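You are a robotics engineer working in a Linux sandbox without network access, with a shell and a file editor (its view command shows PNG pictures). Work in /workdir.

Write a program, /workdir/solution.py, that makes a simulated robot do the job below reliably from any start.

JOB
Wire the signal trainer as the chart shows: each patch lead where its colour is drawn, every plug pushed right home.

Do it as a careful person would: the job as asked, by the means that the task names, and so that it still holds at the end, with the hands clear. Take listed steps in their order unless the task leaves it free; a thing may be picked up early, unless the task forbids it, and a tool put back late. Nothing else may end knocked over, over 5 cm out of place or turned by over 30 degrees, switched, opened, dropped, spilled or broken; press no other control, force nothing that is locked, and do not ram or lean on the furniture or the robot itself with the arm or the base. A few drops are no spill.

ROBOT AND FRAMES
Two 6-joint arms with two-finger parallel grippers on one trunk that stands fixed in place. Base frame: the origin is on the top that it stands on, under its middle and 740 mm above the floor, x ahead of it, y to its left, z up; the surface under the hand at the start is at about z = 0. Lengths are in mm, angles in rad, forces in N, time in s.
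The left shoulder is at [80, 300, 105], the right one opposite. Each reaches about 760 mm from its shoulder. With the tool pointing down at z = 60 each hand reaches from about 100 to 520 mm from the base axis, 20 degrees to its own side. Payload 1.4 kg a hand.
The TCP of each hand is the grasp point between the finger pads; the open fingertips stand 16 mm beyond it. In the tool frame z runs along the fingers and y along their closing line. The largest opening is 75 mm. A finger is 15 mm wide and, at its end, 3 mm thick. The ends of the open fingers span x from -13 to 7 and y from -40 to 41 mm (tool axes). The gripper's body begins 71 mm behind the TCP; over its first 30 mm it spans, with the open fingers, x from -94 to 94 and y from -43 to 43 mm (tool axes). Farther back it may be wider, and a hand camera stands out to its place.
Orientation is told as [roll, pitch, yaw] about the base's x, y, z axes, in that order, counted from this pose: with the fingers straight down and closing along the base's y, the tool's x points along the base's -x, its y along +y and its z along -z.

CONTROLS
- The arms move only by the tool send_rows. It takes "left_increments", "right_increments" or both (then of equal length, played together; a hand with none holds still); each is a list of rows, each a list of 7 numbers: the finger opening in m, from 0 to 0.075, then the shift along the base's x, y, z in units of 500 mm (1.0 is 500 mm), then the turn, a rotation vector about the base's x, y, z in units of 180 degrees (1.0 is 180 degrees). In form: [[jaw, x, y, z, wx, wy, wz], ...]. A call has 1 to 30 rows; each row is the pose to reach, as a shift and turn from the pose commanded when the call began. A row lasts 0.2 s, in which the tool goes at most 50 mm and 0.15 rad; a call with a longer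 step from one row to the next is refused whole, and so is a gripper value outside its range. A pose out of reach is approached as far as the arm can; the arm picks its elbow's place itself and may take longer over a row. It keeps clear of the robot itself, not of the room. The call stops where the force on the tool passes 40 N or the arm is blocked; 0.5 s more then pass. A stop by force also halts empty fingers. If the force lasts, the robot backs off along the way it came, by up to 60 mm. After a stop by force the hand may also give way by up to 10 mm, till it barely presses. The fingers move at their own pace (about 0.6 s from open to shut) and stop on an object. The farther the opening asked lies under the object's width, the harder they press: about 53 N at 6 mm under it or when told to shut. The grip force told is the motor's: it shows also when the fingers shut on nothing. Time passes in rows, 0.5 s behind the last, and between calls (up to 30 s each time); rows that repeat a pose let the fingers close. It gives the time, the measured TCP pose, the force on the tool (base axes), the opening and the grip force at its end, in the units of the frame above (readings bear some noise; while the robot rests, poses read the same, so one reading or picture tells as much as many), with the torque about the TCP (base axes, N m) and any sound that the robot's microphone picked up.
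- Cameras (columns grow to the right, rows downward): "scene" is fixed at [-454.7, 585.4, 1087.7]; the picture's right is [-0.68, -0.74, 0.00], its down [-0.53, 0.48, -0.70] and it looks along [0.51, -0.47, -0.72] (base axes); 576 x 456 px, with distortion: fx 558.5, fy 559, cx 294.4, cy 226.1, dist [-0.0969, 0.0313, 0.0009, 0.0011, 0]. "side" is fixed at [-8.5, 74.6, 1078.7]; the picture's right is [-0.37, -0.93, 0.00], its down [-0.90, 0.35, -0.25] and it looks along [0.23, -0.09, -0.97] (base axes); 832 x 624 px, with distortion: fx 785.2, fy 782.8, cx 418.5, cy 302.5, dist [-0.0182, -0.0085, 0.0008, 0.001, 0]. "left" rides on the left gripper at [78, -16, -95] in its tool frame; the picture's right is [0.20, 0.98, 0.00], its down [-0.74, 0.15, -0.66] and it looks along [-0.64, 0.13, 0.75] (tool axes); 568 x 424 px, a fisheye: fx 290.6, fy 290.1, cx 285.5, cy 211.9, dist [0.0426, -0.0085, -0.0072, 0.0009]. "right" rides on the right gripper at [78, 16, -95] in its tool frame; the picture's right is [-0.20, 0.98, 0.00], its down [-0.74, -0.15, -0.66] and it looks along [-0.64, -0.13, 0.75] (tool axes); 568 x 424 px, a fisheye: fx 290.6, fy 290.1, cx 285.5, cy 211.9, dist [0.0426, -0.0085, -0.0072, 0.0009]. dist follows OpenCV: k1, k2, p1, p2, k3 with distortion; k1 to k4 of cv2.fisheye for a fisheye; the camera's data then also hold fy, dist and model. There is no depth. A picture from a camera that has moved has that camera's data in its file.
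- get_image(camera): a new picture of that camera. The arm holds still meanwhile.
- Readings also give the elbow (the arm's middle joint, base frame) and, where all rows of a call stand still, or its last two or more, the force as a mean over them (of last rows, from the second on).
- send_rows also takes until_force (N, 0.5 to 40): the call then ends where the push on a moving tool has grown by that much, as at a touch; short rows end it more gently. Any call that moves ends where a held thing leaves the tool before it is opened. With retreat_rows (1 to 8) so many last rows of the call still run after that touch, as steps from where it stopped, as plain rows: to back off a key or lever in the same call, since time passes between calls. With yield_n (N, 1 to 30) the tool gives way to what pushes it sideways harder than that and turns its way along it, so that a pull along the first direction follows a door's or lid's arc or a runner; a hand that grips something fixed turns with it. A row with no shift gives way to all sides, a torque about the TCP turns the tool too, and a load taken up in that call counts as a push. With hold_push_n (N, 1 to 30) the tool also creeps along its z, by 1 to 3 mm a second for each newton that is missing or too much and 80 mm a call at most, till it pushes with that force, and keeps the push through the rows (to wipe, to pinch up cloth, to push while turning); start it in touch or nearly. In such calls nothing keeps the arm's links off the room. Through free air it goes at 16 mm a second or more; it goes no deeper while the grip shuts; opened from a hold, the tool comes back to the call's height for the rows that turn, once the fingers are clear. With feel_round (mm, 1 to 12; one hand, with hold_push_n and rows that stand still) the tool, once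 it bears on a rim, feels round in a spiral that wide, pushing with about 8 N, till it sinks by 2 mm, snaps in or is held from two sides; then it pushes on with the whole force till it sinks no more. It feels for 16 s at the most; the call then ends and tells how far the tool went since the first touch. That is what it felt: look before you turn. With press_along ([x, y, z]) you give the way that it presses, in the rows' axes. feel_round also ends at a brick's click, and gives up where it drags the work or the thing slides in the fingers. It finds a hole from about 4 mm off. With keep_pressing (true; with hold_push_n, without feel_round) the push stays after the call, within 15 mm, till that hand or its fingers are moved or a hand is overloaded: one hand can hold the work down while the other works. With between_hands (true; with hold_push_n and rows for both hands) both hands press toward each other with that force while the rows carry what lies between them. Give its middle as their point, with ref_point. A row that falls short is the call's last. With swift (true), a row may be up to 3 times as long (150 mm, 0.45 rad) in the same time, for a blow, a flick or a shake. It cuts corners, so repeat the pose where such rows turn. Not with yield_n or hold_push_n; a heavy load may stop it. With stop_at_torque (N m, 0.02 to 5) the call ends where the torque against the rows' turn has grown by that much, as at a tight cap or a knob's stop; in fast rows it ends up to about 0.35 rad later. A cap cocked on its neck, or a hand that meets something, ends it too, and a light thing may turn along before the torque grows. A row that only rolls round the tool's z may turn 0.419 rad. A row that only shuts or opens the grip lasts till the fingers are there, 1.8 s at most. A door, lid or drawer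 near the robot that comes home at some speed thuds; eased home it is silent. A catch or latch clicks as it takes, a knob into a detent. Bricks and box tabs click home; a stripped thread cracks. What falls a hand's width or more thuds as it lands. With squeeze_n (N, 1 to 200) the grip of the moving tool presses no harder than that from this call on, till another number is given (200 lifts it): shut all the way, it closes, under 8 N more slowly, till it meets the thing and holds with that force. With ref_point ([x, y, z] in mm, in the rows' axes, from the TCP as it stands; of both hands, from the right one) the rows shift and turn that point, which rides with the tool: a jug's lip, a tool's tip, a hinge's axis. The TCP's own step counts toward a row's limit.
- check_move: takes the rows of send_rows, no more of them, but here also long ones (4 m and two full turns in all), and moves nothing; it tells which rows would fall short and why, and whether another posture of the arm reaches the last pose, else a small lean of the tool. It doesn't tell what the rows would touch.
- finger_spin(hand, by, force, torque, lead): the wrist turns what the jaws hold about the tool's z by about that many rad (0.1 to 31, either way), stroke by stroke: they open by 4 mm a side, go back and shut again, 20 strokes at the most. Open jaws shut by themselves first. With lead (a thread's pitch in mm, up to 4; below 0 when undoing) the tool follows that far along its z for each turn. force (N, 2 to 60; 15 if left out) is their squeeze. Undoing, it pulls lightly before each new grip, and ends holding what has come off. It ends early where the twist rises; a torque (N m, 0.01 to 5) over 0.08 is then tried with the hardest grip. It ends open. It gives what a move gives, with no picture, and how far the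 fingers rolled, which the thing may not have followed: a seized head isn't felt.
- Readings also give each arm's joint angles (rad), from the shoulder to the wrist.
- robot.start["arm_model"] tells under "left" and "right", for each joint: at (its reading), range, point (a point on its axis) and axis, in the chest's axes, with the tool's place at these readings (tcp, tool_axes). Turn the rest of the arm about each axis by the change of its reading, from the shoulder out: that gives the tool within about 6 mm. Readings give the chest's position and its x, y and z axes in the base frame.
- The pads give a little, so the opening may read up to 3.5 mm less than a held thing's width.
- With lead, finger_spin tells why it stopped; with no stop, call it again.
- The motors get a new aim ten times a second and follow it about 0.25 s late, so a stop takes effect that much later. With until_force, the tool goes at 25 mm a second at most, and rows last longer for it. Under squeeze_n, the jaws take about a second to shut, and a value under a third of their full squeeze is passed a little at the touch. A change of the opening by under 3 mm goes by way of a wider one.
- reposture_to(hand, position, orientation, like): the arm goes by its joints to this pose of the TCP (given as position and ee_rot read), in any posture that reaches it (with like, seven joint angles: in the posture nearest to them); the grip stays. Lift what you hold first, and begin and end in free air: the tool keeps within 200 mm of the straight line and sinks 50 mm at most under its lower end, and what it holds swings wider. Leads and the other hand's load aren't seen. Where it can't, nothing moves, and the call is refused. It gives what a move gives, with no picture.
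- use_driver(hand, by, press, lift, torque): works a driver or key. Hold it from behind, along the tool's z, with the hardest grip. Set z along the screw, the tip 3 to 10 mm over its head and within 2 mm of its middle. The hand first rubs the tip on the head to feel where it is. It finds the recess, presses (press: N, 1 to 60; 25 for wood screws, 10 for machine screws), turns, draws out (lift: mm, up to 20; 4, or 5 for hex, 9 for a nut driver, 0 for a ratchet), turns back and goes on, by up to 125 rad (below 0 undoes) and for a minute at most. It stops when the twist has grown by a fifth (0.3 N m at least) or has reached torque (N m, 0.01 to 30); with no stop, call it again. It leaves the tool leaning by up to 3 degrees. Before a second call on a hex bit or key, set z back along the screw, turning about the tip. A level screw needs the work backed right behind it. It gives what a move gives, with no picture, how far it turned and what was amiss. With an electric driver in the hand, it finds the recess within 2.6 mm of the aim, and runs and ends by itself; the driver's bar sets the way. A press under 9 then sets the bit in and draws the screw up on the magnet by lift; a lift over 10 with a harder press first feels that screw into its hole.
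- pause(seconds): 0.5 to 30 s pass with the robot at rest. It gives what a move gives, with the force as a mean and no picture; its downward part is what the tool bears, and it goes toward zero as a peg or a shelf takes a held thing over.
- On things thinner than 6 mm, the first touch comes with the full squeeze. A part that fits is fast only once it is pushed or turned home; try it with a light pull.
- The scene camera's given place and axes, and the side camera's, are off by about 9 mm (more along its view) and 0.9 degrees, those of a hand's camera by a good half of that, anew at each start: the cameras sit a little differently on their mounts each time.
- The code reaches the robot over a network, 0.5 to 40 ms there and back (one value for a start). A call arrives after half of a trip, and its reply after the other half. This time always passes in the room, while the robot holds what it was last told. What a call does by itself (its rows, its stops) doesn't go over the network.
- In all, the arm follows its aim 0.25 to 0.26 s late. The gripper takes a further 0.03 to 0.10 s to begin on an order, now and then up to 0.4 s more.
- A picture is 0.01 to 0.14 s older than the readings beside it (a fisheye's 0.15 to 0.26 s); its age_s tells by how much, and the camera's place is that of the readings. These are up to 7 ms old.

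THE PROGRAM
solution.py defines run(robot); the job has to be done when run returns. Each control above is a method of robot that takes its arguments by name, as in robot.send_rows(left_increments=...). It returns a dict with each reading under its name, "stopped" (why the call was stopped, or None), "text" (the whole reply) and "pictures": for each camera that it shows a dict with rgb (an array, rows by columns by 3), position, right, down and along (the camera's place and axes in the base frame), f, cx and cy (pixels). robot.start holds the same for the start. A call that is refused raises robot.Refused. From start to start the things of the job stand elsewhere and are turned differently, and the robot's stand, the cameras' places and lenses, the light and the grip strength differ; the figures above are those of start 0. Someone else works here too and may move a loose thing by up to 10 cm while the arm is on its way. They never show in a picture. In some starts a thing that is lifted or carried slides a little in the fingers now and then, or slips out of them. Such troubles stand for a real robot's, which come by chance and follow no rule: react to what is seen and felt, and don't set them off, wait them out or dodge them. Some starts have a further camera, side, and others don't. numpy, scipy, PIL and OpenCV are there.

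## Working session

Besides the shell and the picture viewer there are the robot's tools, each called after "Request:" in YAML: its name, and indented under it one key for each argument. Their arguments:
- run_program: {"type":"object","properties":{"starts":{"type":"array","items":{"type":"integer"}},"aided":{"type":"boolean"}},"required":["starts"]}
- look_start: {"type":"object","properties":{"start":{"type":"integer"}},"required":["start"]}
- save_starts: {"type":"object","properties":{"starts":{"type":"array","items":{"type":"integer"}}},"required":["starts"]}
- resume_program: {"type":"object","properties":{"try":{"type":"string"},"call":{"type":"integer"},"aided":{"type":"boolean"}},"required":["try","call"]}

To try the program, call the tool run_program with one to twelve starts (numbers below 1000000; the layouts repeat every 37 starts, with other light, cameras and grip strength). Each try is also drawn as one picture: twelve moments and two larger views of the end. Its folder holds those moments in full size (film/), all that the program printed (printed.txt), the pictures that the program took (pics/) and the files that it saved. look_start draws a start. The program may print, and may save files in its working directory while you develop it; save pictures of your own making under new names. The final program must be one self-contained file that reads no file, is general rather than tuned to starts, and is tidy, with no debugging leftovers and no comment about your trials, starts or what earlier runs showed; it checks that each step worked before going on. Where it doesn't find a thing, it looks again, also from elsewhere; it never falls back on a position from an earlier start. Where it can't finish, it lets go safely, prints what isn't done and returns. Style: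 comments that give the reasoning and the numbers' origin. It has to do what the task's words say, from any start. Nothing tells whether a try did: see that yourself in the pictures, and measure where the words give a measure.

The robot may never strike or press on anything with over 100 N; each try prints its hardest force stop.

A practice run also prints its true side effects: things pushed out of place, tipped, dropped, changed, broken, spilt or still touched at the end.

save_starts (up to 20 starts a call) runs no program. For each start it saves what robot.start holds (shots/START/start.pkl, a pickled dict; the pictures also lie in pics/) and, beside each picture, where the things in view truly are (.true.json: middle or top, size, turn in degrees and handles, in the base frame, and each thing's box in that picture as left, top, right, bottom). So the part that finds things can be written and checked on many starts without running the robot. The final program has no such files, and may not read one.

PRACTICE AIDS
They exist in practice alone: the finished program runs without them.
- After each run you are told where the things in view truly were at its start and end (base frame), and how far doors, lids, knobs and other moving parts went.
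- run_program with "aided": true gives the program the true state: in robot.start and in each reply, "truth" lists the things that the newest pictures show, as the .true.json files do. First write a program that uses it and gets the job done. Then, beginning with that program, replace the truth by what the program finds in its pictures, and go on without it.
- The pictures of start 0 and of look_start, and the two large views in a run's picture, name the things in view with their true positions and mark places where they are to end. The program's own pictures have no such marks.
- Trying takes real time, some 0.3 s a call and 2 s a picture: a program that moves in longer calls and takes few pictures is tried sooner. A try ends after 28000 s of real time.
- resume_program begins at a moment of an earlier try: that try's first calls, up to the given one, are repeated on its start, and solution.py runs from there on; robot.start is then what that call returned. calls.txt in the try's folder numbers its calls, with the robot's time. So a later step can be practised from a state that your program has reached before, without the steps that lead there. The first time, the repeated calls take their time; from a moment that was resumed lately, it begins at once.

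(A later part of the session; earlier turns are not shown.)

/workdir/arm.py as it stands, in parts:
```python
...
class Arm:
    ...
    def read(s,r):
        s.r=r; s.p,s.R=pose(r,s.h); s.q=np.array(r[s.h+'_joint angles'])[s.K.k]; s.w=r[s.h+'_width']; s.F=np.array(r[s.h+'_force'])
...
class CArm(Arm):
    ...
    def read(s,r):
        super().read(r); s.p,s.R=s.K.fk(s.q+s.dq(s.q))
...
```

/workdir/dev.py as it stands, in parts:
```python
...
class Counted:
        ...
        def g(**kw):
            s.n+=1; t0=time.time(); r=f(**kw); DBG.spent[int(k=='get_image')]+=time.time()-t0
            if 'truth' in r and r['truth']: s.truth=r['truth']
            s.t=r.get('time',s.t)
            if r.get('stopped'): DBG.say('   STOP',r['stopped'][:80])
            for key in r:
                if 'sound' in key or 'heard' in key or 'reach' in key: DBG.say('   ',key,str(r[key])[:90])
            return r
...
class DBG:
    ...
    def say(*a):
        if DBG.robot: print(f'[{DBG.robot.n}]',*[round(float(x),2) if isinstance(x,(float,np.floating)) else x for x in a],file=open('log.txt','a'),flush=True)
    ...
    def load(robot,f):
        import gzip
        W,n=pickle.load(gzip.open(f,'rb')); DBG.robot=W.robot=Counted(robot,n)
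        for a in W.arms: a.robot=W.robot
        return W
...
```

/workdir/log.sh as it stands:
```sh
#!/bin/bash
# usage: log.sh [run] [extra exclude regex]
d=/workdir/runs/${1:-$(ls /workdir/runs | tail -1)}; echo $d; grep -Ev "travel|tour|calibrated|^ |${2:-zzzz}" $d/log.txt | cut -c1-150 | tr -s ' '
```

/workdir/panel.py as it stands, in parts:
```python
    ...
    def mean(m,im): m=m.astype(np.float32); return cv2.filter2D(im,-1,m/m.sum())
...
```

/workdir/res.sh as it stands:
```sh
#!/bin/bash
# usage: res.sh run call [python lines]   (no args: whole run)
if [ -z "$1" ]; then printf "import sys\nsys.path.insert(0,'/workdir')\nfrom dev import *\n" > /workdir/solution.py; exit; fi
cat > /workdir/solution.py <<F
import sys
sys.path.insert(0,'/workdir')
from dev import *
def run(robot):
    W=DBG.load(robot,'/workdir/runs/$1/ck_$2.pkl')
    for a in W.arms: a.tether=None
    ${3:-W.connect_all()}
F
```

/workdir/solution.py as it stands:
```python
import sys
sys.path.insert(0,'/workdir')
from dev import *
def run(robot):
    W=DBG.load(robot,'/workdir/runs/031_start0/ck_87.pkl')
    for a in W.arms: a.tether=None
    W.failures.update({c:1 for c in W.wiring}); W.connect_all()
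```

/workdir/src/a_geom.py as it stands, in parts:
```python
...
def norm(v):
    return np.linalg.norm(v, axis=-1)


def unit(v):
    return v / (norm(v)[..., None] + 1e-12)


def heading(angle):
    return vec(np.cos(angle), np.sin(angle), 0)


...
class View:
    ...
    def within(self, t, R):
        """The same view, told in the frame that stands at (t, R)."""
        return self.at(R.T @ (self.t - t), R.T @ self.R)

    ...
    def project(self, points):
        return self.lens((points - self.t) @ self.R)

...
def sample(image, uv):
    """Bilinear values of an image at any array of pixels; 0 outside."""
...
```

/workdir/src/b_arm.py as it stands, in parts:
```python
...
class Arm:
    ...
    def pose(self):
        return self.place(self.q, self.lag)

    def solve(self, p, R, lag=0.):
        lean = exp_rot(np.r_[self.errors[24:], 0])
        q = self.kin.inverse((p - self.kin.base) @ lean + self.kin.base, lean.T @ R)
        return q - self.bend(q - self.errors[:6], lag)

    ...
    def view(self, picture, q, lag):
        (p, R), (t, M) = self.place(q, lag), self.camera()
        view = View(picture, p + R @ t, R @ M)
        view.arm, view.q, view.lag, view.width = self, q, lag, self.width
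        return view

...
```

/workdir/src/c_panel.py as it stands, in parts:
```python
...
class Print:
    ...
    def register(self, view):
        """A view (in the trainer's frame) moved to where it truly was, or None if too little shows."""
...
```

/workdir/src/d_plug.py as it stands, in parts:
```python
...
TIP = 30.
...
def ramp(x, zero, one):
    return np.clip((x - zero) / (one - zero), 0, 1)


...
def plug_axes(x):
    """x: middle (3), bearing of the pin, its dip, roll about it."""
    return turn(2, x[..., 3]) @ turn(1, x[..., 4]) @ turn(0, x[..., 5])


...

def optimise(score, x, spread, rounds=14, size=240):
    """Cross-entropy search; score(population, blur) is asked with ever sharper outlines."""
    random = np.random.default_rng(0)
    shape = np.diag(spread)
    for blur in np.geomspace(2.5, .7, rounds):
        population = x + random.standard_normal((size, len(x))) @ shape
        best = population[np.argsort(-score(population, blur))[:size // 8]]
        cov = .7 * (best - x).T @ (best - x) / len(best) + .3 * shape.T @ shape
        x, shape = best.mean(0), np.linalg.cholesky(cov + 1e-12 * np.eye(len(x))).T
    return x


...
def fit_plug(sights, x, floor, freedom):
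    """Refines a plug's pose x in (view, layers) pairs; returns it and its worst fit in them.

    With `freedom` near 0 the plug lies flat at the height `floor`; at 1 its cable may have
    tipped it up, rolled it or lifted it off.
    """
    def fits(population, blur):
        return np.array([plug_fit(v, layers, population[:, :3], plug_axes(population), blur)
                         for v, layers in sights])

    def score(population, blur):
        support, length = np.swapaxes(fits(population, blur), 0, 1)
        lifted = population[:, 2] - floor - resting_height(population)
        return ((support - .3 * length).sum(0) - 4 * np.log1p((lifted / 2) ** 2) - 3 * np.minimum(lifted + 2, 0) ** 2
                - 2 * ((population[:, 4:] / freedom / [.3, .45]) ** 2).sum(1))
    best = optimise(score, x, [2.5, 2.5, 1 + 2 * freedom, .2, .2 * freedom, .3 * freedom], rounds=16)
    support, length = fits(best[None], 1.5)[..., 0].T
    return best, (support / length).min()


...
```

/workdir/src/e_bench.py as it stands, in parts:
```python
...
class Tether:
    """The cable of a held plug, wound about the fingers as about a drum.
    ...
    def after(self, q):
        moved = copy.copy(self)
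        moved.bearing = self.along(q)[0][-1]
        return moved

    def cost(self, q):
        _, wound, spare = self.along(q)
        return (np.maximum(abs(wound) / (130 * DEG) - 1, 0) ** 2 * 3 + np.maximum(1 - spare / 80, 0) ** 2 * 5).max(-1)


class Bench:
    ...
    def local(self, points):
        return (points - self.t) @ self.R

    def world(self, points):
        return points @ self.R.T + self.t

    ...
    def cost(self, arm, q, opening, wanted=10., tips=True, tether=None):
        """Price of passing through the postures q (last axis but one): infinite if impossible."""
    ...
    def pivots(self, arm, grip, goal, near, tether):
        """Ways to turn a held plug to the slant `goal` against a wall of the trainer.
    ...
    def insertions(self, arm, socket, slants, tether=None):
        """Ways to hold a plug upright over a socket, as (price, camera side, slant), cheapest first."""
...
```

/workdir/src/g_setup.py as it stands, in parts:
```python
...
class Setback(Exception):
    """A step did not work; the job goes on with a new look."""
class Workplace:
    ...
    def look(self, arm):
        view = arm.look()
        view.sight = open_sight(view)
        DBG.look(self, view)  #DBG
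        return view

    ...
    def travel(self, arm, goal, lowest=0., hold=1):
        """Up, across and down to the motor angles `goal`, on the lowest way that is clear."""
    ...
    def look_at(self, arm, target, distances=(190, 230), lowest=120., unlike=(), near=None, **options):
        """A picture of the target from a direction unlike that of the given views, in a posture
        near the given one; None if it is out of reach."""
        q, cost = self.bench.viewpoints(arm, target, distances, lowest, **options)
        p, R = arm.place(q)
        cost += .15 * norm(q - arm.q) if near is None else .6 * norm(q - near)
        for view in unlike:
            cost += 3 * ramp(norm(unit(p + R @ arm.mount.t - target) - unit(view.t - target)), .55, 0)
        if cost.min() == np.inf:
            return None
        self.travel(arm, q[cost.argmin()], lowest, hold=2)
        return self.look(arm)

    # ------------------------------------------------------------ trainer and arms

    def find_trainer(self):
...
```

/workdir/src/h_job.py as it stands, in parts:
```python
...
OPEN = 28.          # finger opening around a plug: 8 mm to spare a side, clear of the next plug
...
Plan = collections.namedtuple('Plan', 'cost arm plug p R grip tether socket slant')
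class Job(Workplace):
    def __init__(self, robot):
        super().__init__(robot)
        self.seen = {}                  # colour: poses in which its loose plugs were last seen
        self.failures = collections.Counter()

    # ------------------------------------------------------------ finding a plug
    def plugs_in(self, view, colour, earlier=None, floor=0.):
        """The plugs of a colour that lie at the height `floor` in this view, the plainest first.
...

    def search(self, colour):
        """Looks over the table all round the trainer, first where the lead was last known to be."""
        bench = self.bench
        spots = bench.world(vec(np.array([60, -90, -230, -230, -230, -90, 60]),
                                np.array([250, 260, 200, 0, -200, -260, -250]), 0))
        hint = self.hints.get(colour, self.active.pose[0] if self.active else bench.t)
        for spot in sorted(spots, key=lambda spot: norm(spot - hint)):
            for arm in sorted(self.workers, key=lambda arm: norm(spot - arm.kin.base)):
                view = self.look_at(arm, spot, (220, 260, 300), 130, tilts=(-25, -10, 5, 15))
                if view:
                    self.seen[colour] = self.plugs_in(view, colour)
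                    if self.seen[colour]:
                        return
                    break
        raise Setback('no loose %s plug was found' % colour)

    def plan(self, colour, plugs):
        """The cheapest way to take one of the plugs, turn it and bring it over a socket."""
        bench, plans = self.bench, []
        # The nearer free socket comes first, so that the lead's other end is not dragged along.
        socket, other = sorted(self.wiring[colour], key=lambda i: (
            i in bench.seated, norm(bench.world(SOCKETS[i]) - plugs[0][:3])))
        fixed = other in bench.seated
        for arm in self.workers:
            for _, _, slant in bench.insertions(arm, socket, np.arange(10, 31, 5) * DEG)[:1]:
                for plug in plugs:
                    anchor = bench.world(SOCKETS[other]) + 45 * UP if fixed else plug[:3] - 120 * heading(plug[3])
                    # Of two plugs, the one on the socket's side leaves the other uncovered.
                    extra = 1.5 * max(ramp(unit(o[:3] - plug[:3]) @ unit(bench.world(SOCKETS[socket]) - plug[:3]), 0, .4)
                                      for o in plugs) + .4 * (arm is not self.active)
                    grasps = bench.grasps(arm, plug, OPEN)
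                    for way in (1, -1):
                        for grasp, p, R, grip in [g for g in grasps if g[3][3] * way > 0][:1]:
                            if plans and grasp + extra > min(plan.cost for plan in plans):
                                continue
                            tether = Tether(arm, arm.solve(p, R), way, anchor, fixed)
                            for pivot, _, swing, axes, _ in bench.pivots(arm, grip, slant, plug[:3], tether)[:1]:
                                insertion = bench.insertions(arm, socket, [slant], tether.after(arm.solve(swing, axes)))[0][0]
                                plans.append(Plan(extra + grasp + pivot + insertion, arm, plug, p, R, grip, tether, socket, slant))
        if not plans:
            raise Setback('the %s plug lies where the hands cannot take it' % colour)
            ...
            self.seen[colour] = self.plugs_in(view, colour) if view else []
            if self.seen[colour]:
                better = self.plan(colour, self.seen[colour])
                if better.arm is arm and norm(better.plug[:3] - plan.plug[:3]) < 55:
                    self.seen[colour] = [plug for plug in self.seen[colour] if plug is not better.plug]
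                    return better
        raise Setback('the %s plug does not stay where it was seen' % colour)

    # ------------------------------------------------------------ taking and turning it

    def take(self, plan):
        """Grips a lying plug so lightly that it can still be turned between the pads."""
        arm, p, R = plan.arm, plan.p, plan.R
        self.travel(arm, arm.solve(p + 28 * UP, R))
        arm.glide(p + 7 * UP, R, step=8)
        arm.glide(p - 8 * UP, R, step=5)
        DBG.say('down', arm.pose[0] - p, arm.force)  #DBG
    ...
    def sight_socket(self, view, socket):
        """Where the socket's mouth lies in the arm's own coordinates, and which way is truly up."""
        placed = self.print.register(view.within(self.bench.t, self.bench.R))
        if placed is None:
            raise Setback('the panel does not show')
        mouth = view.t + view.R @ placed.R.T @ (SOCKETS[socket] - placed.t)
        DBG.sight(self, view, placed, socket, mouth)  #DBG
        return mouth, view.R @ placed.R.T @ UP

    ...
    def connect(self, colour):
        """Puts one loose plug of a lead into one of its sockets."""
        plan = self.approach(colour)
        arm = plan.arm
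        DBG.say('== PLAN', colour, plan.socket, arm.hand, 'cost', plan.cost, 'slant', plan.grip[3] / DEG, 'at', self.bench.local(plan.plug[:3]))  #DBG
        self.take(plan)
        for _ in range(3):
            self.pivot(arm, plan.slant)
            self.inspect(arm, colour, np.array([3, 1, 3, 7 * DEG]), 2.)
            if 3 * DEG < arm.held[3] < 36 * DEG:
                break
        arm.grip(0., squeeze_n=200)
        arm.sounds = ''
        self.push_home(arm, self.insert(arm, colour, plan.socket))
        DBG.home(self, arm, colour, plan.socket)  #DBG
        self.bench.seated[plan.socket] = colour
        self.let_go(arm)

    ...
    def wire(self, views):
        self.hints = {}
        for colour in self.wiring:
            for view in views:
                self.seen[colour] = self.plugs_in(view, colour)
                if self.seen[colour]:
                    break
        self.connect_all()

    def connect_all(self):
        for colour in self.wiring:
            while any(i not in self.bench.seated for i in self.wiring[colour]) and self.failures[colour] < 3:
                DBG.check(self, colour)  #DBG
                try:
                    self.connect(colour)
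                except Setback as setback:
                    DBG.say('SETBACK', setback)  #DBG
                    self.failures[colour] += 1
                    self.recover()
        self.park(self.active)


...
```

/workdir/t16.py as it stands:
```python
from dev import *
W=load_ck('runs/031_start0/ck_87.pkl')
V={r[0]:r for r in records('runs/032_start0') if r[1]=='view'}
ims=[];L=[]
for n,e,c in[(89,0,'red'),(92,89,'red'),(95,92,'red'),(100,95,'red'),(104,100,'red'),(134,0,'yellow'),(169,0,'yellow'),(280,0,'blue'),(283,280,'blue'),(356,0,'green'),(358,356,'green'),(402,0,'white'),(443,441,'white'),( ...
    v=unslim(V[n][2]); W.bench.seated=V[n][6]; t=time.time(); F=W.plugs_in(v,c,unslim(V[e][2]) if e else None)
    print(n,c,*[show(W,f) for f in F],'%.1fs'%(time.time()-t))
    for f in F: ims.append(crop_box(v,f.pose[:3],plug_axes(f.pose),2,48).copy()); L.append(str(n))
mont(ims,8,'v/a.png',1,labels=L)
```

View /workdir/start0/pics/000_side.png

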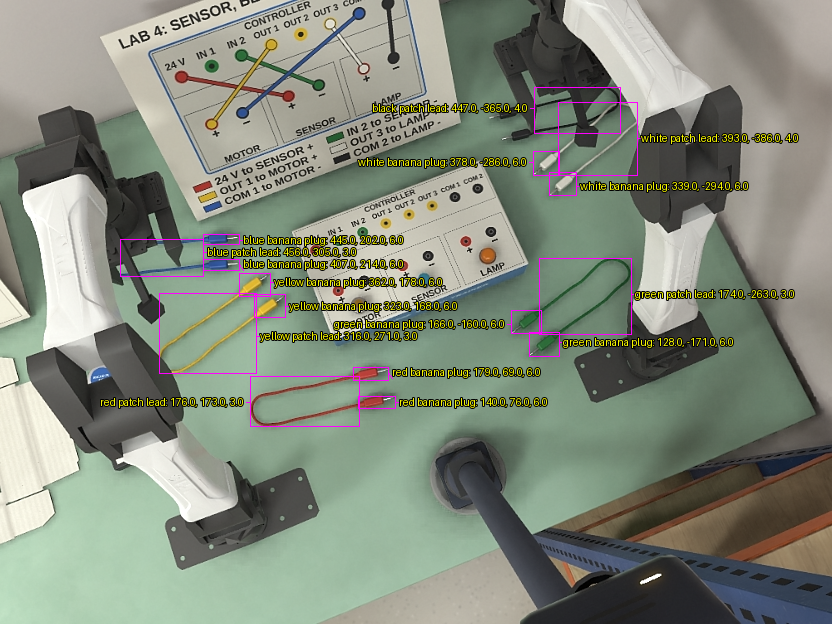

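```bash
cd /workdir && ls runs/032_start0/film runs/032_start0/*.png | grep -v -E "close|held|home"; ls runs/*.png 2>/dev/null | tail -3; ./log.sh 032_start0 "gripped|down|pivot |peck|press|sight" | head -120
```

```text
runs/032_start0/film.png

runs/032_start0/film:
00_0s.png
01_47s.png
02_104s.png
03_150s.png
04_218s.png
05_313s.png
06_434s.png
07_601s.png
08_834s.png
09_976s.png
10_1143s.png
11_1284s.png
/workdir/runs/032_start0
[87] CHECKPOINT red t 0 wall 139.41 moves,pics [0. 0.] cpu 0.41
[89] plugs red q0.55 [-203. 60. 5.] -174
[92] plugs red q0.74 [-208. 65. 5.] -159
[95] plugs red q0.71 [-207. 64. 5.] -166
[100] plugs red q0.58 [-212. 70. 4.] -142
[104] plugs red q0.74 [-206. 63. 5.] -166
[104] SETBACK the red plug does not stay where it was seen
[107] CHECKPOINT red t 283.0 wall 173.2 moves,pics [5.1 5.1] cpu 2.42
[111] plugs red q0.60 [-212. 71. 4.] -142
[115] plugs red q0.75 [-207. 63. 5.] -167
[119] plugs red q0.78 [-206. 64. 5.] -160
[122] plugs red q0.73 [-207. 63. 5.] -166
[127] plugs red q0.57 [-213. 70. 4.] -142
[127] SETBACK the red plug does not stay where it was seen
[130] CHECKPOINT yellow t 356.2 wall 208.54 moves,pics [9.1 9.1] cpu 4.53
[134] plugs yellow q0.82 [-38. 216. 7.] -75 q0.85 [ 0. 226. 7.] -75
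[134] == PLAN yellow 8 left cost 1.52 slant -54.99 at [-38.4 216. 6.6]
[145] pivoted at [-31.6 146. 83.2] wound, spare [ 4.3 275. ]
[146] held [ 9.9 0. 13.7] 15 -> [11.2 0.6 16. ] 26 q 0.74 w 11.7 truth [13.9 0.3 12.4] 33
[148] hover [2.4 2.3 1.8] side 116.86 wound, spare [-30.3 275. ]
[149] held [11.2 0.6 16. ] 26 -> [11.4 1. 16.2] 31 q 0.57 w 10.8 truth [12. 0.8 12.8] 32
[158] held [13.4 0.2 10.9] 31 -> [13.4 0.1 11.1] 31 q 0.52 w 10.8 truth [12.1 1.8 13. ] 32
[163] heard snap
[165] HOME grip [15.6 -0.6 11.3] 28 side 1 tip err [-0.9 0.3 -0.9]
[167] CHECKPOINT yellow t 430.8 wall 289.62 moves,pics [13.4 13.4] cpu 5.8
[169] plugs yellow q0.37 [-200. 68. 6.] -63 q0.84 [ 5. 207. 6.] 7
[169] == PLAN yellow 3 left cost 1.65 slant -54.85 at [ 4.7 206.7 6. ]
[179] pivoted at [-31.6 146. 83.2] wound, spare [143.1 174.6]
[180] held [ 9.8 0. 13.7] 15 -> [11.5 0.7 15.8] 25 q 0.71 w 11.7 truth [14.6 2.4 11.1] 32
[182] hover [-0.2 3.1 -0.6] side 133.75 wound, spare [ -6.8 147.1]
[183] held [11.5 0.7 15.8] 25 -> [11.7 0.9 15. ] 26 q 0.64 w 10.8 truth [10.8 4.5 12.8] 32
[191] held [13.1 0.4 11.3] 26 -> [13.1 0.1 12. ] 28 q 0.69 w 10.8 truth [12.2 3.3 13.2] 32
[200] held [14. -0.2 9.6] 28 -> [13.9 -0.1 10.5] 30 q 0.66 w 10.8 truth [12.2 4.2 13.2] 32
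[209] heard snap
[211] HOME grip [15.1 -0. 10.9] 30 side 0 tip err [-1. 0.1 -0.4]
[213] CHECKPOINT blue t 520.3 wall 415.9 moves,pics [18.9 18.9] cpu 7.25
[215] plugs blue q0.82 [ 48. 264. 7.] -107 q0.88 [ 86. 251. 6.] -107
[215] == PLAN blue 9 left cost 2.21 slant -54.98 at [ 47.6 263.7 6.7]
[225] pivoted at [ -4.8 145.3 82.6] wound, spare [-29.3 275. ]
[226] held [ 9.1 0. 13.8] 10 -> [ 8.9 0.2 15.4] 18 q 0.53 w 11.7 truth [ 8.9 1. 13.9] 17
[228] hover [2.8 0.1 3.7] side 172.52 wound, spare [-108.4 275. ]
[229] held [ 8.9 0.2 15.4] 18 -> [ 8. 0.4 15.6] 18 q 0.67 w 10.8 truth [ 6.4 -1.2 15.4] 18
[249] SETBACK the plug did not go home
[253] left hand out of reach, approached as far as the arm can row 5 (row 5: joint 4 at its end (1 is at the shoulder); short by 12.0 mm and 0.0 r
[253] CHECKPOINT blue t 603.5 wall 548.97 moves,pics [21.4 21.4] cpu 8.42
[255] plugs blue q0.78 [ 29. 253. 5.] -35 q0.85 [ 46. 212. 7.] -112
[257] plugs blue q0.80 [ 29. 254. 6.] -35 q0.82 [ 46. 212. 7.] -111
[257] == PLAN blue 9 left cost 1.83 slant -55.02 at [ 45.7 212.3 6.9]
[266] pivoted at [ -4.8 145.3 82.6] wound, spare [-35.7 275. ]
[267] held [ 9.1 0. 13.8] 10 -> [ 8.4 0.3 16.4] 23 q 0.73 w 11.7 truth [ 9.9 0.9 14.2] 22
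[269] hover [-0.8 3.2 -1.8] side 172.52 wound, spare [-115.4 275. ]
[270] held [ 8.4 0.3 16.4] 23 -> [ 7.5 0.7 16.9] 25 q 0.68 w 10.8 truth [ 5.8 -0.5 16. ] 22
[274] heard snap
[276] HOME grip [ 9.2 0.6 16.6] 24 side -2 tip err [-1.1 0.9 0. ]
[278] CHECKPOINT blue t 651.0 wall 608.69 moves,pics [25.5 25.5] cpu 10.3
[280] plugs blue q0.87 [-35. 194. 6.] 90
[283] plugs blue q0.80 [-37. 196. 6.] 91
[283] == PLAN blue 6 right cost 10.51 slant -70.04 at [-37.3 196.3 5.5]
[300] pivoted at [-129.6 94.5 83. ] wound, spare [148.7 142.7]
[301] held [11.5 0. 12.9] 15 -> [7.7 0.4 9.6] 2 q 0.55 w 11.7 truth [ 5.2 0.1 16.7] -2
[305] pivoted at [-129.9 125.6 79.1] wound, spare [140.5 137.1]
[306] held [9.7 0.4 9.3] 15 -> [10.3 -0.1 10.3] 13 q 0.49 w 11.7 truth [ 7.7 -0.3 15.4] 17
[309] hover [-2.2 -0.2 -0.5] side -51.43 wound, spare [155.6 68.7]
[310] held [10.3 -0.1 10.3] 13 -> [ 9.9 -0.4 11.9] 17 q 0.81 w 10.8 truth [ 8.9 -5.6 13.7] 17
[314] heard snap
[316] HOME grip [ 9.9 1.1 13.2] 18 side -2 tip err [-0.3 -0.3 -1.2]
[318] CHECKPOINT green t 731.9 wall 740.7 moves,pics [31. 31.] cpu 12.05
[320] plugs green q0.83 [-235. -131. 6.] 105 q0.81 [-196. -120. 6.] 105
[320] == PLAN green 11 right cost 1.31 slant -50.08 at [-195.6 -120.3 6.1]
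[332] pivoted at [-132.7 -126. 83.8] wound, spare [ 77.8 275. ]
[333] held [10.2 0. 13.9] 20 -> [ 7.6 -0.7 15.6] 26 q 0.83 w 11.7 truth [ 9.6 1.2 13.7] 23
[335] hover [0.9 2.3 0.2] side -115.46 wound, spare [ 3.4 275. ]
[336] held [ 7.6 -0.7 15.6] 26 -> [ 6.7 -1. 16. ] 25 q 0.66 w 10.8 truth [ 7.7 3.6 14.1] 23
[342] heard snap
[344] HOME grip [ 9.4 0.7 13.5] 24 side -1 tip err [-2.4 -1.2 2.4]
[346] CHECKPOINT green t 794.0 wall 809.55 moves,pics [34.5 34.5] cpu 13.56
[348] plugs green
[352] plugs green
[356] plugs green q0.63 [-230. -65. 5.] 164
[358] plugs green q0.74 [-235. -67. 6.] 161
[358] == PLAN green 2 right cost 6.16 slant 85.02 at [-235.3 -66.7 6.3]
[367] pivoted at [-113.5 -139.4 85.5] wound, spare [140.6 68.4]
[368] held [-8.2 0. 19.9] 15 -> [-10.2 -0.9 18.1] 17 q 0.65 w 11.7 truth [-6.2 1.5 14.8] 15
[371] hover [ 2.4 -2.1 -6.2] side -84.93 wound, spare [135.3 126.6]
[372] held [-10.2 -0.9 18.1] 17 -> [-11.1 -0.6 17.5] 15 q 0.41 w 11.1 truth [-10.9 3.2 16.3] 15
[383] held [-9.1 -0.1 14. ] 15 -> [-8.8 -0.1 15.1] 17 q 0.37 w 11.1 truth [-11.7 3.2 16. ] 16
[390] held [-8.1 0. 13.9] 17 -> [-8.7 -0. 13.8] 18 q 0.36 w 11.1 truth [-10.9 2.7 16.4] 16
[396] heard snap
[398] HOME grip [-7.9 0.1 15.5] 17 side -1 tip err [-0.4 0.4 -1.8]
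[400] CHECKPOINT white t 911.8 wall 951.09 moves,pics [41.9 41.9] cpu 15.81
[402] plugs white q0.84 [ -24. -254. 7.] 109 q0.87 [ 16. -246. 7.] 109
[402] == PLAN white 12 right cost 3.03 slant 70.09 at [ -23.7 -253.8 7.1]
[411] pivoted at [ 22. -141. 84.6] wound, spare [ -2. 275.]
[412] held [-6.5 0. 18.8] 15 -> [-8.9 -0.2 17. ] 12 q 0.45 w 11.7 truth [-6.6 -1.4 14. ] 12
[415] hover [-1.3 -1.5 -0.3] side -143.3 wound, spare [-114. 275.]
[416] held [-8.9 -0.2 17. ] 12 -> [-7.6 -0.7 16.8] 9 q 0.14 w 11.1 truth [-5. 1.9 15.4] 11
[426] held [-5.6 -0.2 13.2] 9 -> [-4.6 -0.3 12.9] 7 q 0.17 w 10.8 truth [-3.8 2.6 15. ] 6
[435] heard snap
[437] HOME grip [-4.5 -0.2 14.4] 4 side 0 tip err [ 1.4 -0. -1.6]
[439] CHECKPOINT white t 985.5 wall 1061.82 moves,pics [46.5 46.5] cpu 17.64
[441] plugs white
[443] plugs white q0.71 [ 96. -145. 6.] -173
[445] plugs white q0.75 [ 95. -145. 8.] 7
[445] == PLAN white 5 right cost 4.34 slant -69.65 at [ 94.9 -145.4 7.7]
[458] pivoted at [ -31.6 -144.3 82.9] wound, spare [-143. 152.8]
[459] held [11.2 0. 12.8] 15 -> [11.7 -0.4 15. ] 21 q 0.66 w 11.7 truth [14. 1.1 10. ] 13
[461] hover [-5.1 -4.4 -8.3] side -96.61 wound, spare [-45.3 186.7]
[462] held [11.7 -0.4 15. ] 21 -> [13.7 -1.1 14.2] 20 q 0.17 w 10.8 truth [13.6 2.3 10.8] 33
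[470] held [15.8 -0.3 8.6] 20 -> [17.4 -0.1 9.3] 20 q 0.16 w 10.8 truth [16. 3.2 10.8] 7
[479] held [19.4 0.8 3.7] 20 -> [18.6 0.6 3.6] 21 q 0.13 w 10.8 truth [13.5 3.4 11.5] 33
[479] SETBACK the panel does not show
[483] CHECKPOINT white t 1069.6 wall 1189.59 moves,pics [52.7 52.7] cpu 19.57
[485] plugs white q0.53 [ 89. -140. 6.] -64
[487] plugs white q0.73 [ 83. -140. 8.] 108
[487] == PLAN white 5 right cost 1.25 slant -50.1 at [ 83.3 -139.9 8.1]
[497] STOP stopped in row 12 (right hand): the held thing left the tool; the commanded pose
[498] pivoted at [ 22. -146.4 83.2] wound, spare [-118.2 149.1]
[498] SETBACK the plug slipped from the fingers
[501] CHECKPOINT black t 1108.0 wall 1230.57 moves,pics [54.3 54.3] cpu 20.41
```

View /workdir/runs/032_start0/film.png

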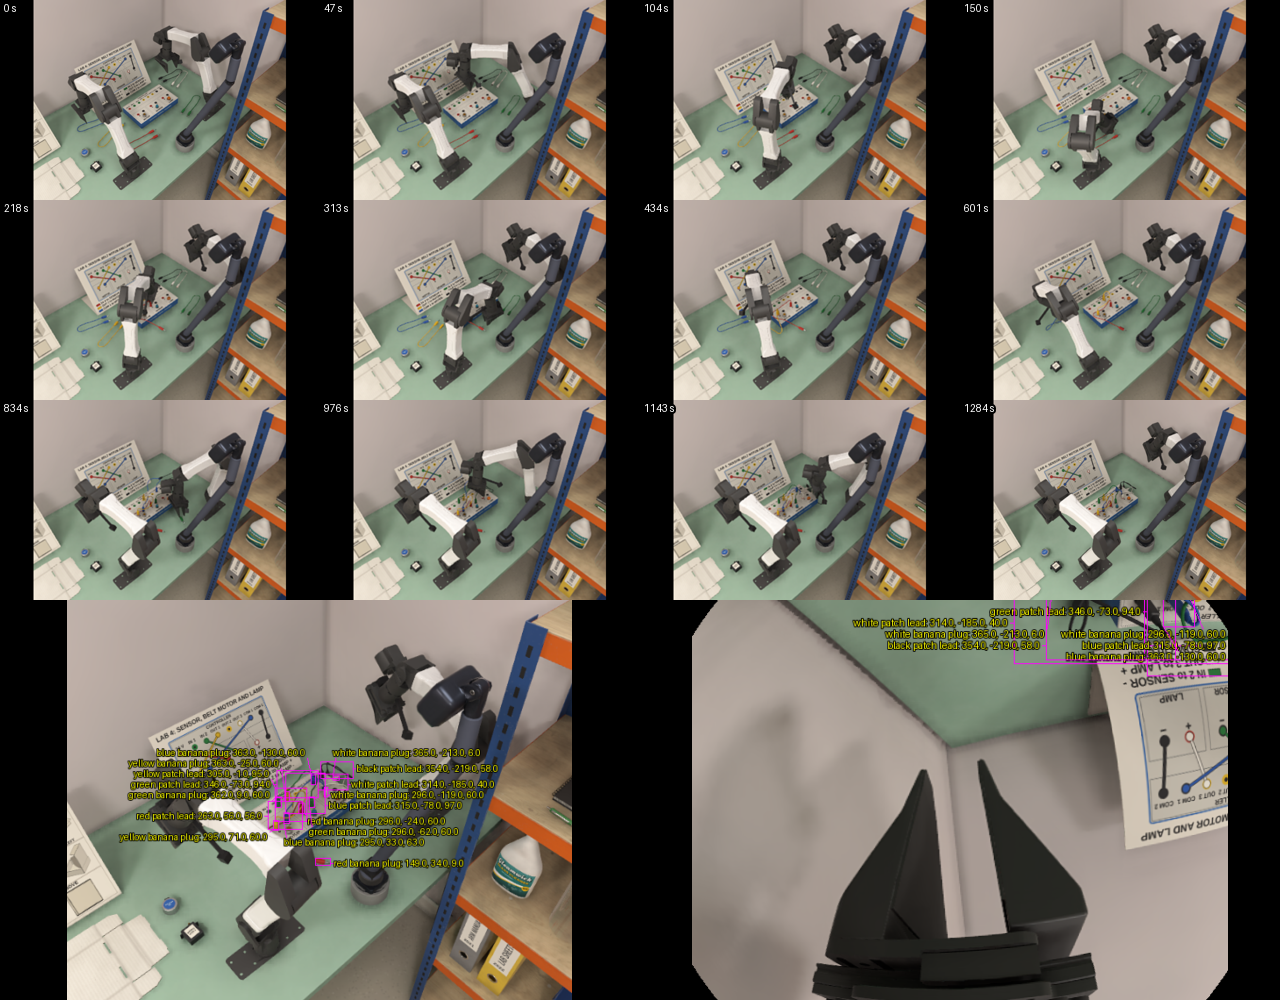

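```bash
cd /workdir && python3 - <<'E'
import re
f='src/d_plug.py'; s=open(f).read()
s=s.replace('''def optimise(score, x''','''def reversed_by(view, layers, middle, axis):
    """0 to 1: how much more plainly a cable runs on from the plug's tip than from its rear."""
    ray = unit(middle - view.t)
    side = unit(np.cross(ray, axis))
    angle = np.arange(-60, 61, 10)[:, None, None] * DEG
    along, across = (np.cos(a) * np.cross(side, ray) + np.sin(a) * side for a in (angle, angle + np.pi / 2))
    line = TIP * axis + along * np.array([4., 8, 12, 16])[:, None]
    on, left, right = (sample(layers, view.project(middle + np.array([line + d * across, -line - d * across])))[..., 0]
                       for d in (0, 4, -4))
    tip, rear = (on - np.maximum(left, right)).mean(-1).max(-1)
    return np.clip(tip - rear, 0, 1)


def optimise(score, x''')
s=s.replace('''    return best, (support / length).min()
''','''    backward = np.mean([reversed_by(*sight, best[:3], plug_axes(best)[:, 0]) for sight in sights])
    return best, (support / length).min() - .35 * backward
''')
open(f,'w').write(s)
E
python3 t16.py
```

```text
89 red q0.62 [-204   64   10] -162 d13 r25 0.2s
92 red q0.83 [-207   65    9] -157 d14 r8 0.8s
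95 red q0.82! [-207   66   10] -157 d18 r11 0.8s
100 red q0.73! [-206   67   12] -157 d17 r-52 0.8s
104 red q0.73! [-206   67   12] -157 d17 r39 1.0s
134 yellow q0.85! [  0 226   6] -75 q0.82! [-38 216   6] -75 0.4s
169 yellow q0.84! [  5 207   6] 7 0.4s
280 blue q0.87! [-35 195   6] 91 0.4s
283 blue q0.79! [-37 196   6] 91 0.5s
356 green q0.67 [-231  -65    7] 164 d0 r-7 0.4s
358 green q0.65! [-236  -65   14] 161 d10 r1 0.8s
402 white q0.87! [  16 -246    7] 109 q0.84! [ -24 -254    7] 109 0.4s
443 white q0.69 [  96 -145    7] 6 d-5 r-3 1.4s
445 white q0.68! [  95 -146    8] 7 d-5 r-6 1.5s
487 white q0.86 [  84 -140   13] 111 d21 r-4 1.7s
441 black q0.85! [ 103 -217    6] -15 q0.86 [  95 -195    7] -28 d-1 r19 0.4s
503 black q0.85 [ 117 -194    8] -49 d2 r29 q0.68 [  97 -210    7] -25 d-0 r17 0.5s
506 black q0.80! [ 115 -195    6] -41 q0.82 [  95 -208    8] -25 d-4 r-18 1.1s
528 black q0.66! [  32 -213    4] -32 1.2s
574 black q0.55! [  23 -170   11] 157 d-11 r43 1.0s
580 black q0.61 [  28 -172    6] 152 1.3s
586 black q0.57! [  27 -171    8] 149 d2 r-21 q0.43! [  15 -174   11] 50 d18 r-11 1.3s
592 black q0.54! [  28 -171    8] 149 d2 r-24 q0.45! [  60 -137   19] 18 d36 r3 1.3s
```

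View /workdir/v/a.png

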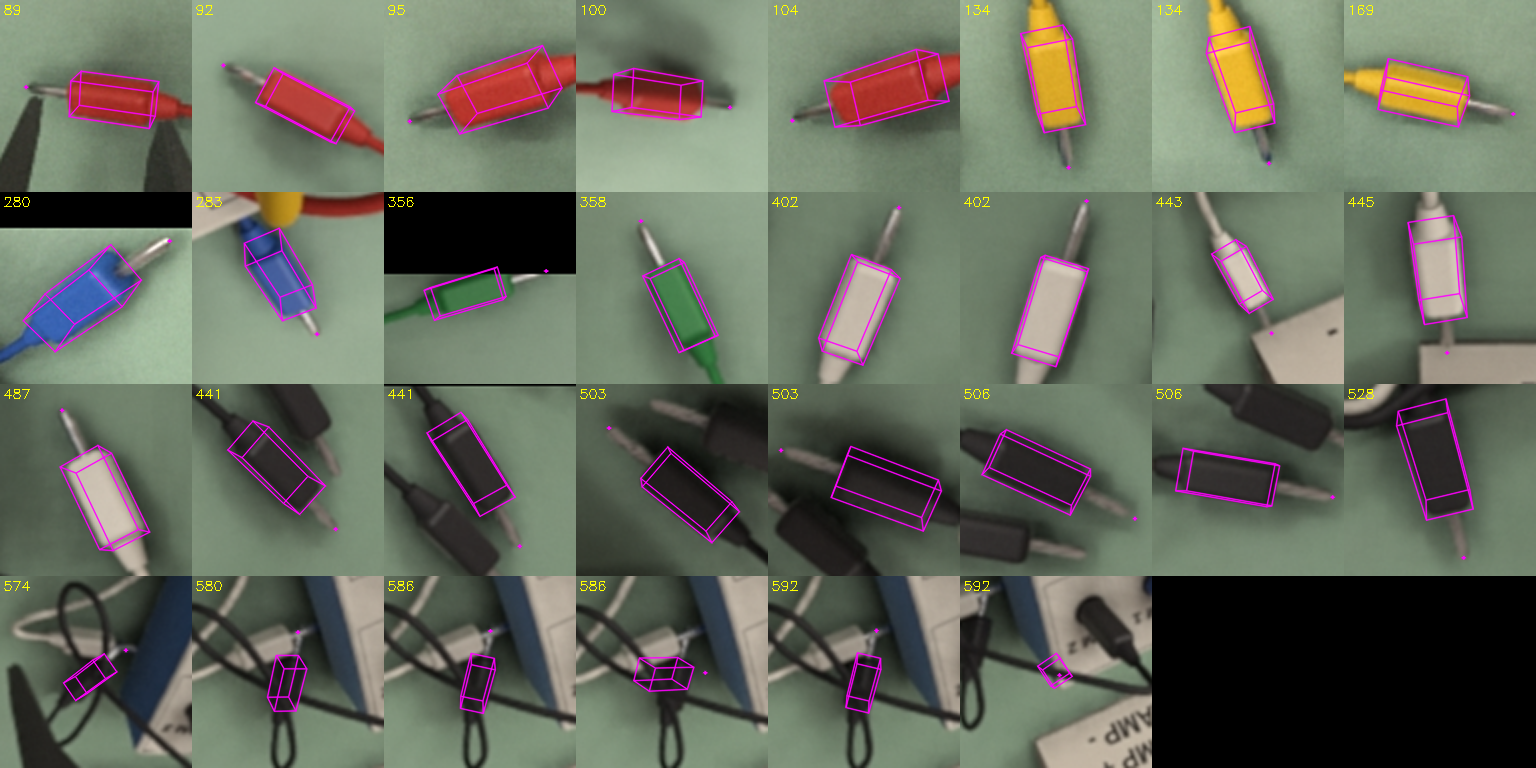

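```bash
cd /workdir && python3 - <<'E'
f='src/h_job.py'; s=open(f).read()
a=s.index('    def search(self'); b=s.index('    # ------------------------------------------------------------ taking and turning it')
s=s[:a]+'''    def search(self, colour):
        """Looks over the table all round the trainer, first where the lead was last known to be."""
        bench = self.bench
        spots = bench.world(vec(np.array([60, -90, -230, -230, -230, -90, 60]),
                                np.array([250, 260, 200, 0, -200, -260, -250]), 0))
        hint = self.hints.get(colour, self.active.pose[0] if self.active else bench.t)
        for spot in sorted(spots, key=lambda spot: norm(spot - hint)):
            for arm in sorted(self.workers, key=lambda arm: norm(spot - arm.kin.base) + 60 * (arm is not self.active)):
                view = self.look_at(arm, spot, (220, 260, 300), 130, tilts=(-25, -10, 5, 15))
                if view:
                    self.seen[colour] = self.plugs_in(view, colour)
                    if self.seen[colour]:
                        return
                    break
        raise Setback('no loose %s plug was found' % colour)

    def plan(self, colour, loyalty):
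        """The cheapest way to take one of the plugs seen, turn it and bring it over a socket, or None.

        A change of arms is priced at `loyalty`.
        """
        bench, plugs, plans = self.bench, self.seen[colour], []
        # The nearer free socket comes first, so that the lead's other end is not dragged along.
        socket, other = sorted(self.wiring[colour], key=lambda i: (
            i in bench.seated, norm(bench.world(SOCKETS[i]) - plugs[0].pose[:3])))
        fixed = other in bench.seated
        for arm in self.workers:
            for _, _, slant in bench.insertions(arm, socket, np.arange(10, 31, 5) * DEG)[:1]:
                for plug in plugs[:2]:
                    at = plug.pose[:3]
                    anchor = bench.world(SOCKETS[other]) + 45 * UP if fixed else at - 120 * heading(plug.pose[3])
                    # Of two plugs, the one on the socket's side leaves the other uncovered.
                    covers = max(unit(o.pose[:3] - at) @ unit(bench.world(SOCKETS[socket]) - at) for o in plugs)
                    extra = (1.5 * ramp(covers, 0, .4) + loyalty * (arm is not self.active)
                             + 12 * ramp(plug.quality, .7, .4))
                    grasps = bench.grasps(arm, plug.pose, OPEN)
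                    for way in (1, -1):
                        for grasp, p, R, grip in [g for g in grasps if g[3][3] * way > 0][:1]:
                            if plans and grasp + extra > min(plan.cost for plan in plans):
                                continue
                            tether = Tether(arm, arm.solve(p, R), way, anchor, fixed)
                            for pivot, _, swing, axes, _ in bench.pivots(arm, grip, slant, at, tether)[:1]:
                                insertion = bench.insertions(arm, socket, [slant], tether.after(arm.solve(swing, axes)))[0][0]
                                plans.append(Plan(extra + grasp + pivot + insertion, arm, plug, p, R, grip, tether, socket, slant))
        DBG.say('plans', *['%s %s %.1f' % (p.arm.hand, 'MP'[int(p.grip[3] > 0)], p.cost) for p in plans])  #DBG
        return min(plans, key=lambda plan: plan.cost, default=None)

    def approach(self, colour):
        """Finds a loose plug and looks at it from close by till its pose is sure; returns the plan for it."""
        views = []
        for attempt in range(7):
            if not self.seen.get(colour):
                self.search(colour)
                views = []
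            plan = self.plan(colour, 3. if views else .4)
            plug = plan.plug if plan else self.seen[colour][0]
            at = self.hints[colour] = plug.pose[:3]
            arm = plan.arm if plan else min(self.workers, key=lambda arm: norm(at - arm.kin.base))
            views = [view for view in views if view.arm is arm and norm(view.target - at) < 60]
            if views and (plug.sure or len(views) > 2):
                if not plan:
                    raise Setback('the %s plug lies where the hands cannot take it' % colour)
                self.seen[colour] = [other for other in self.seen[colour] if other is not plug]
                return plan
            arm.jaw = OPEN
            view = self.look_at(arm, at, (150, 170, 200), 45, unlike=views, near=plan and arm.solve(plan.p, plan.R))
            self.seen[colour] = self.plugs_in(view, colour, views[-1] if views else None) if view else []
            views.append(view)
        raise Setback('the %s plug does not stay where it was seen' % colour)

'''+s[b:]
s=s.replace("'at', self.bench.local(plan.plug[:3]))","'at', self.bench.local(plan.plug.pose[:3]))")
s=s.replace('''        placed = self.print.register(view.within(self.bench.t, self.bench.R))
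        if placed is None:
            raise Setback('the panel does not show')
''','''        placed = self.print.register(view.within(self.bench.t, self.bench.R))
        if placed is None:              # cables hide the print; the calibration alone is good to 2 mm
            DBG.say('no print')  #DBG
            return self.bench.world(SOCKETS[socket]), UP
''')
s=s.replace('''        self.failures = collections.Counter()
''','''        self.hints = {}                 # colour: where to search first
        self.failures = collections.Counter()
''').replace('''        self.hints = {}
        for colour''','''        for colour''')
s=s.replace("self.failures[colour] < 3","self.failures[colour] < 4")
open(f,'w').write(s)
f='src/g_setup.py'; s=open(f).read()
s=s.replace('''        self.travel(arm, q[cost.argmin()], lowest, hold=2)
        return self.look(arm)
''','''        self.travel(arm, q[cost.argmin()], lowest, hold=2)
        view = self.look(arm)
        view.target = target
        return view
''')
open(f,'w').write(s)
E
./res.sh
```

```text
(no output)
```

```bash
cd /workdir && python3 - <<'E'
import json,glob,numpy as np
for s in range(27):
    fs=glob.glob(f'shots/{s}/pics/*scene.true.json') or glob.glob(f'shots/{s}/*scene*.true.json')
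    if not fs: print(s,'?',glob.glob(f'shots/{s}/*')); continue
    T=json.load(open(fs[0])); T=T if isinstance(T,list) else T.get('things',T)
    t=[t for t in T if 'trainer' in t['name']]
    print(s,[(x.get('centre') or x.get('top'),x.get('yaw')) for x in t][:1],'side' if glob.glob(f'shots/{s}/**/*side.png',recursive=True) else '-',end=' | ')
E
```

```text
0 [] side | 1 [] side | 2 [] side | 3 [] side | 4 [] side | 5 [] side | 6 [] side | 7 [] side | 8 [] side | 9 [] side | 10 [] side | 11 [] side | 12 [] side | 13 [] side | 14 [] side | 15 [] side | 16 [] side | 17 [] side | 18 [] side | 19 [] side | 20 [] side | 21 [] side | 22 [] side | 23 [] side | 24 [] side | 25 [] side | 26 [] side | 
```

```bash
cd /workdir && python3 - <<'E'
import json,glob,pickle,numpy as np
for s in range(27):
    st=pickle.load(open(f'shots/{s}/start.pkl','rb'))
    T=sum([ (lambda T:T if isinstance(T,list) else T.get('things'))(json.load(open(f))) for f in glob.glob(f'shots/{s}/**/*.true.json',recursive=True)],[])
    P=np.array([t['centre'] for t in T if 'lead' in t['name']])
    print(s,P.mean(0)[:2].astype(int),'S' if 'side' in st['pictures'] else '-',end=' | ')
E
```

```text
0 [327 -44] S | 1 [320 -31] S | 2 [320 -70] S | 3 [ 275 -347] S | 4 [ 285 -297] S | 5 [361 -61] S | 6 [322 -23] S | 7 [ 322 -345] S | 8 [ 268 -343] S | 9 [ 369 -326] S | 10 [284  -7] S | 11 [ 414 -354] S | 12 [ 366 -350] S | 13 [ 373 -405] S | 14 [ 377 -398] S | 15 [ 276 -346] S | 16 [308 -73] S | 17 [ 390 -409] S | 18 [349 -53] S | 19 [ 250 -316] S | 20 [ 367 -359] S | 21 [283  -9] S | 22 [381 -63] S | 23 [316 -64] S | 24 [ 274 -307] S | 25 [ 340 -406] S | 26 [ 331 -338] S | 
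```

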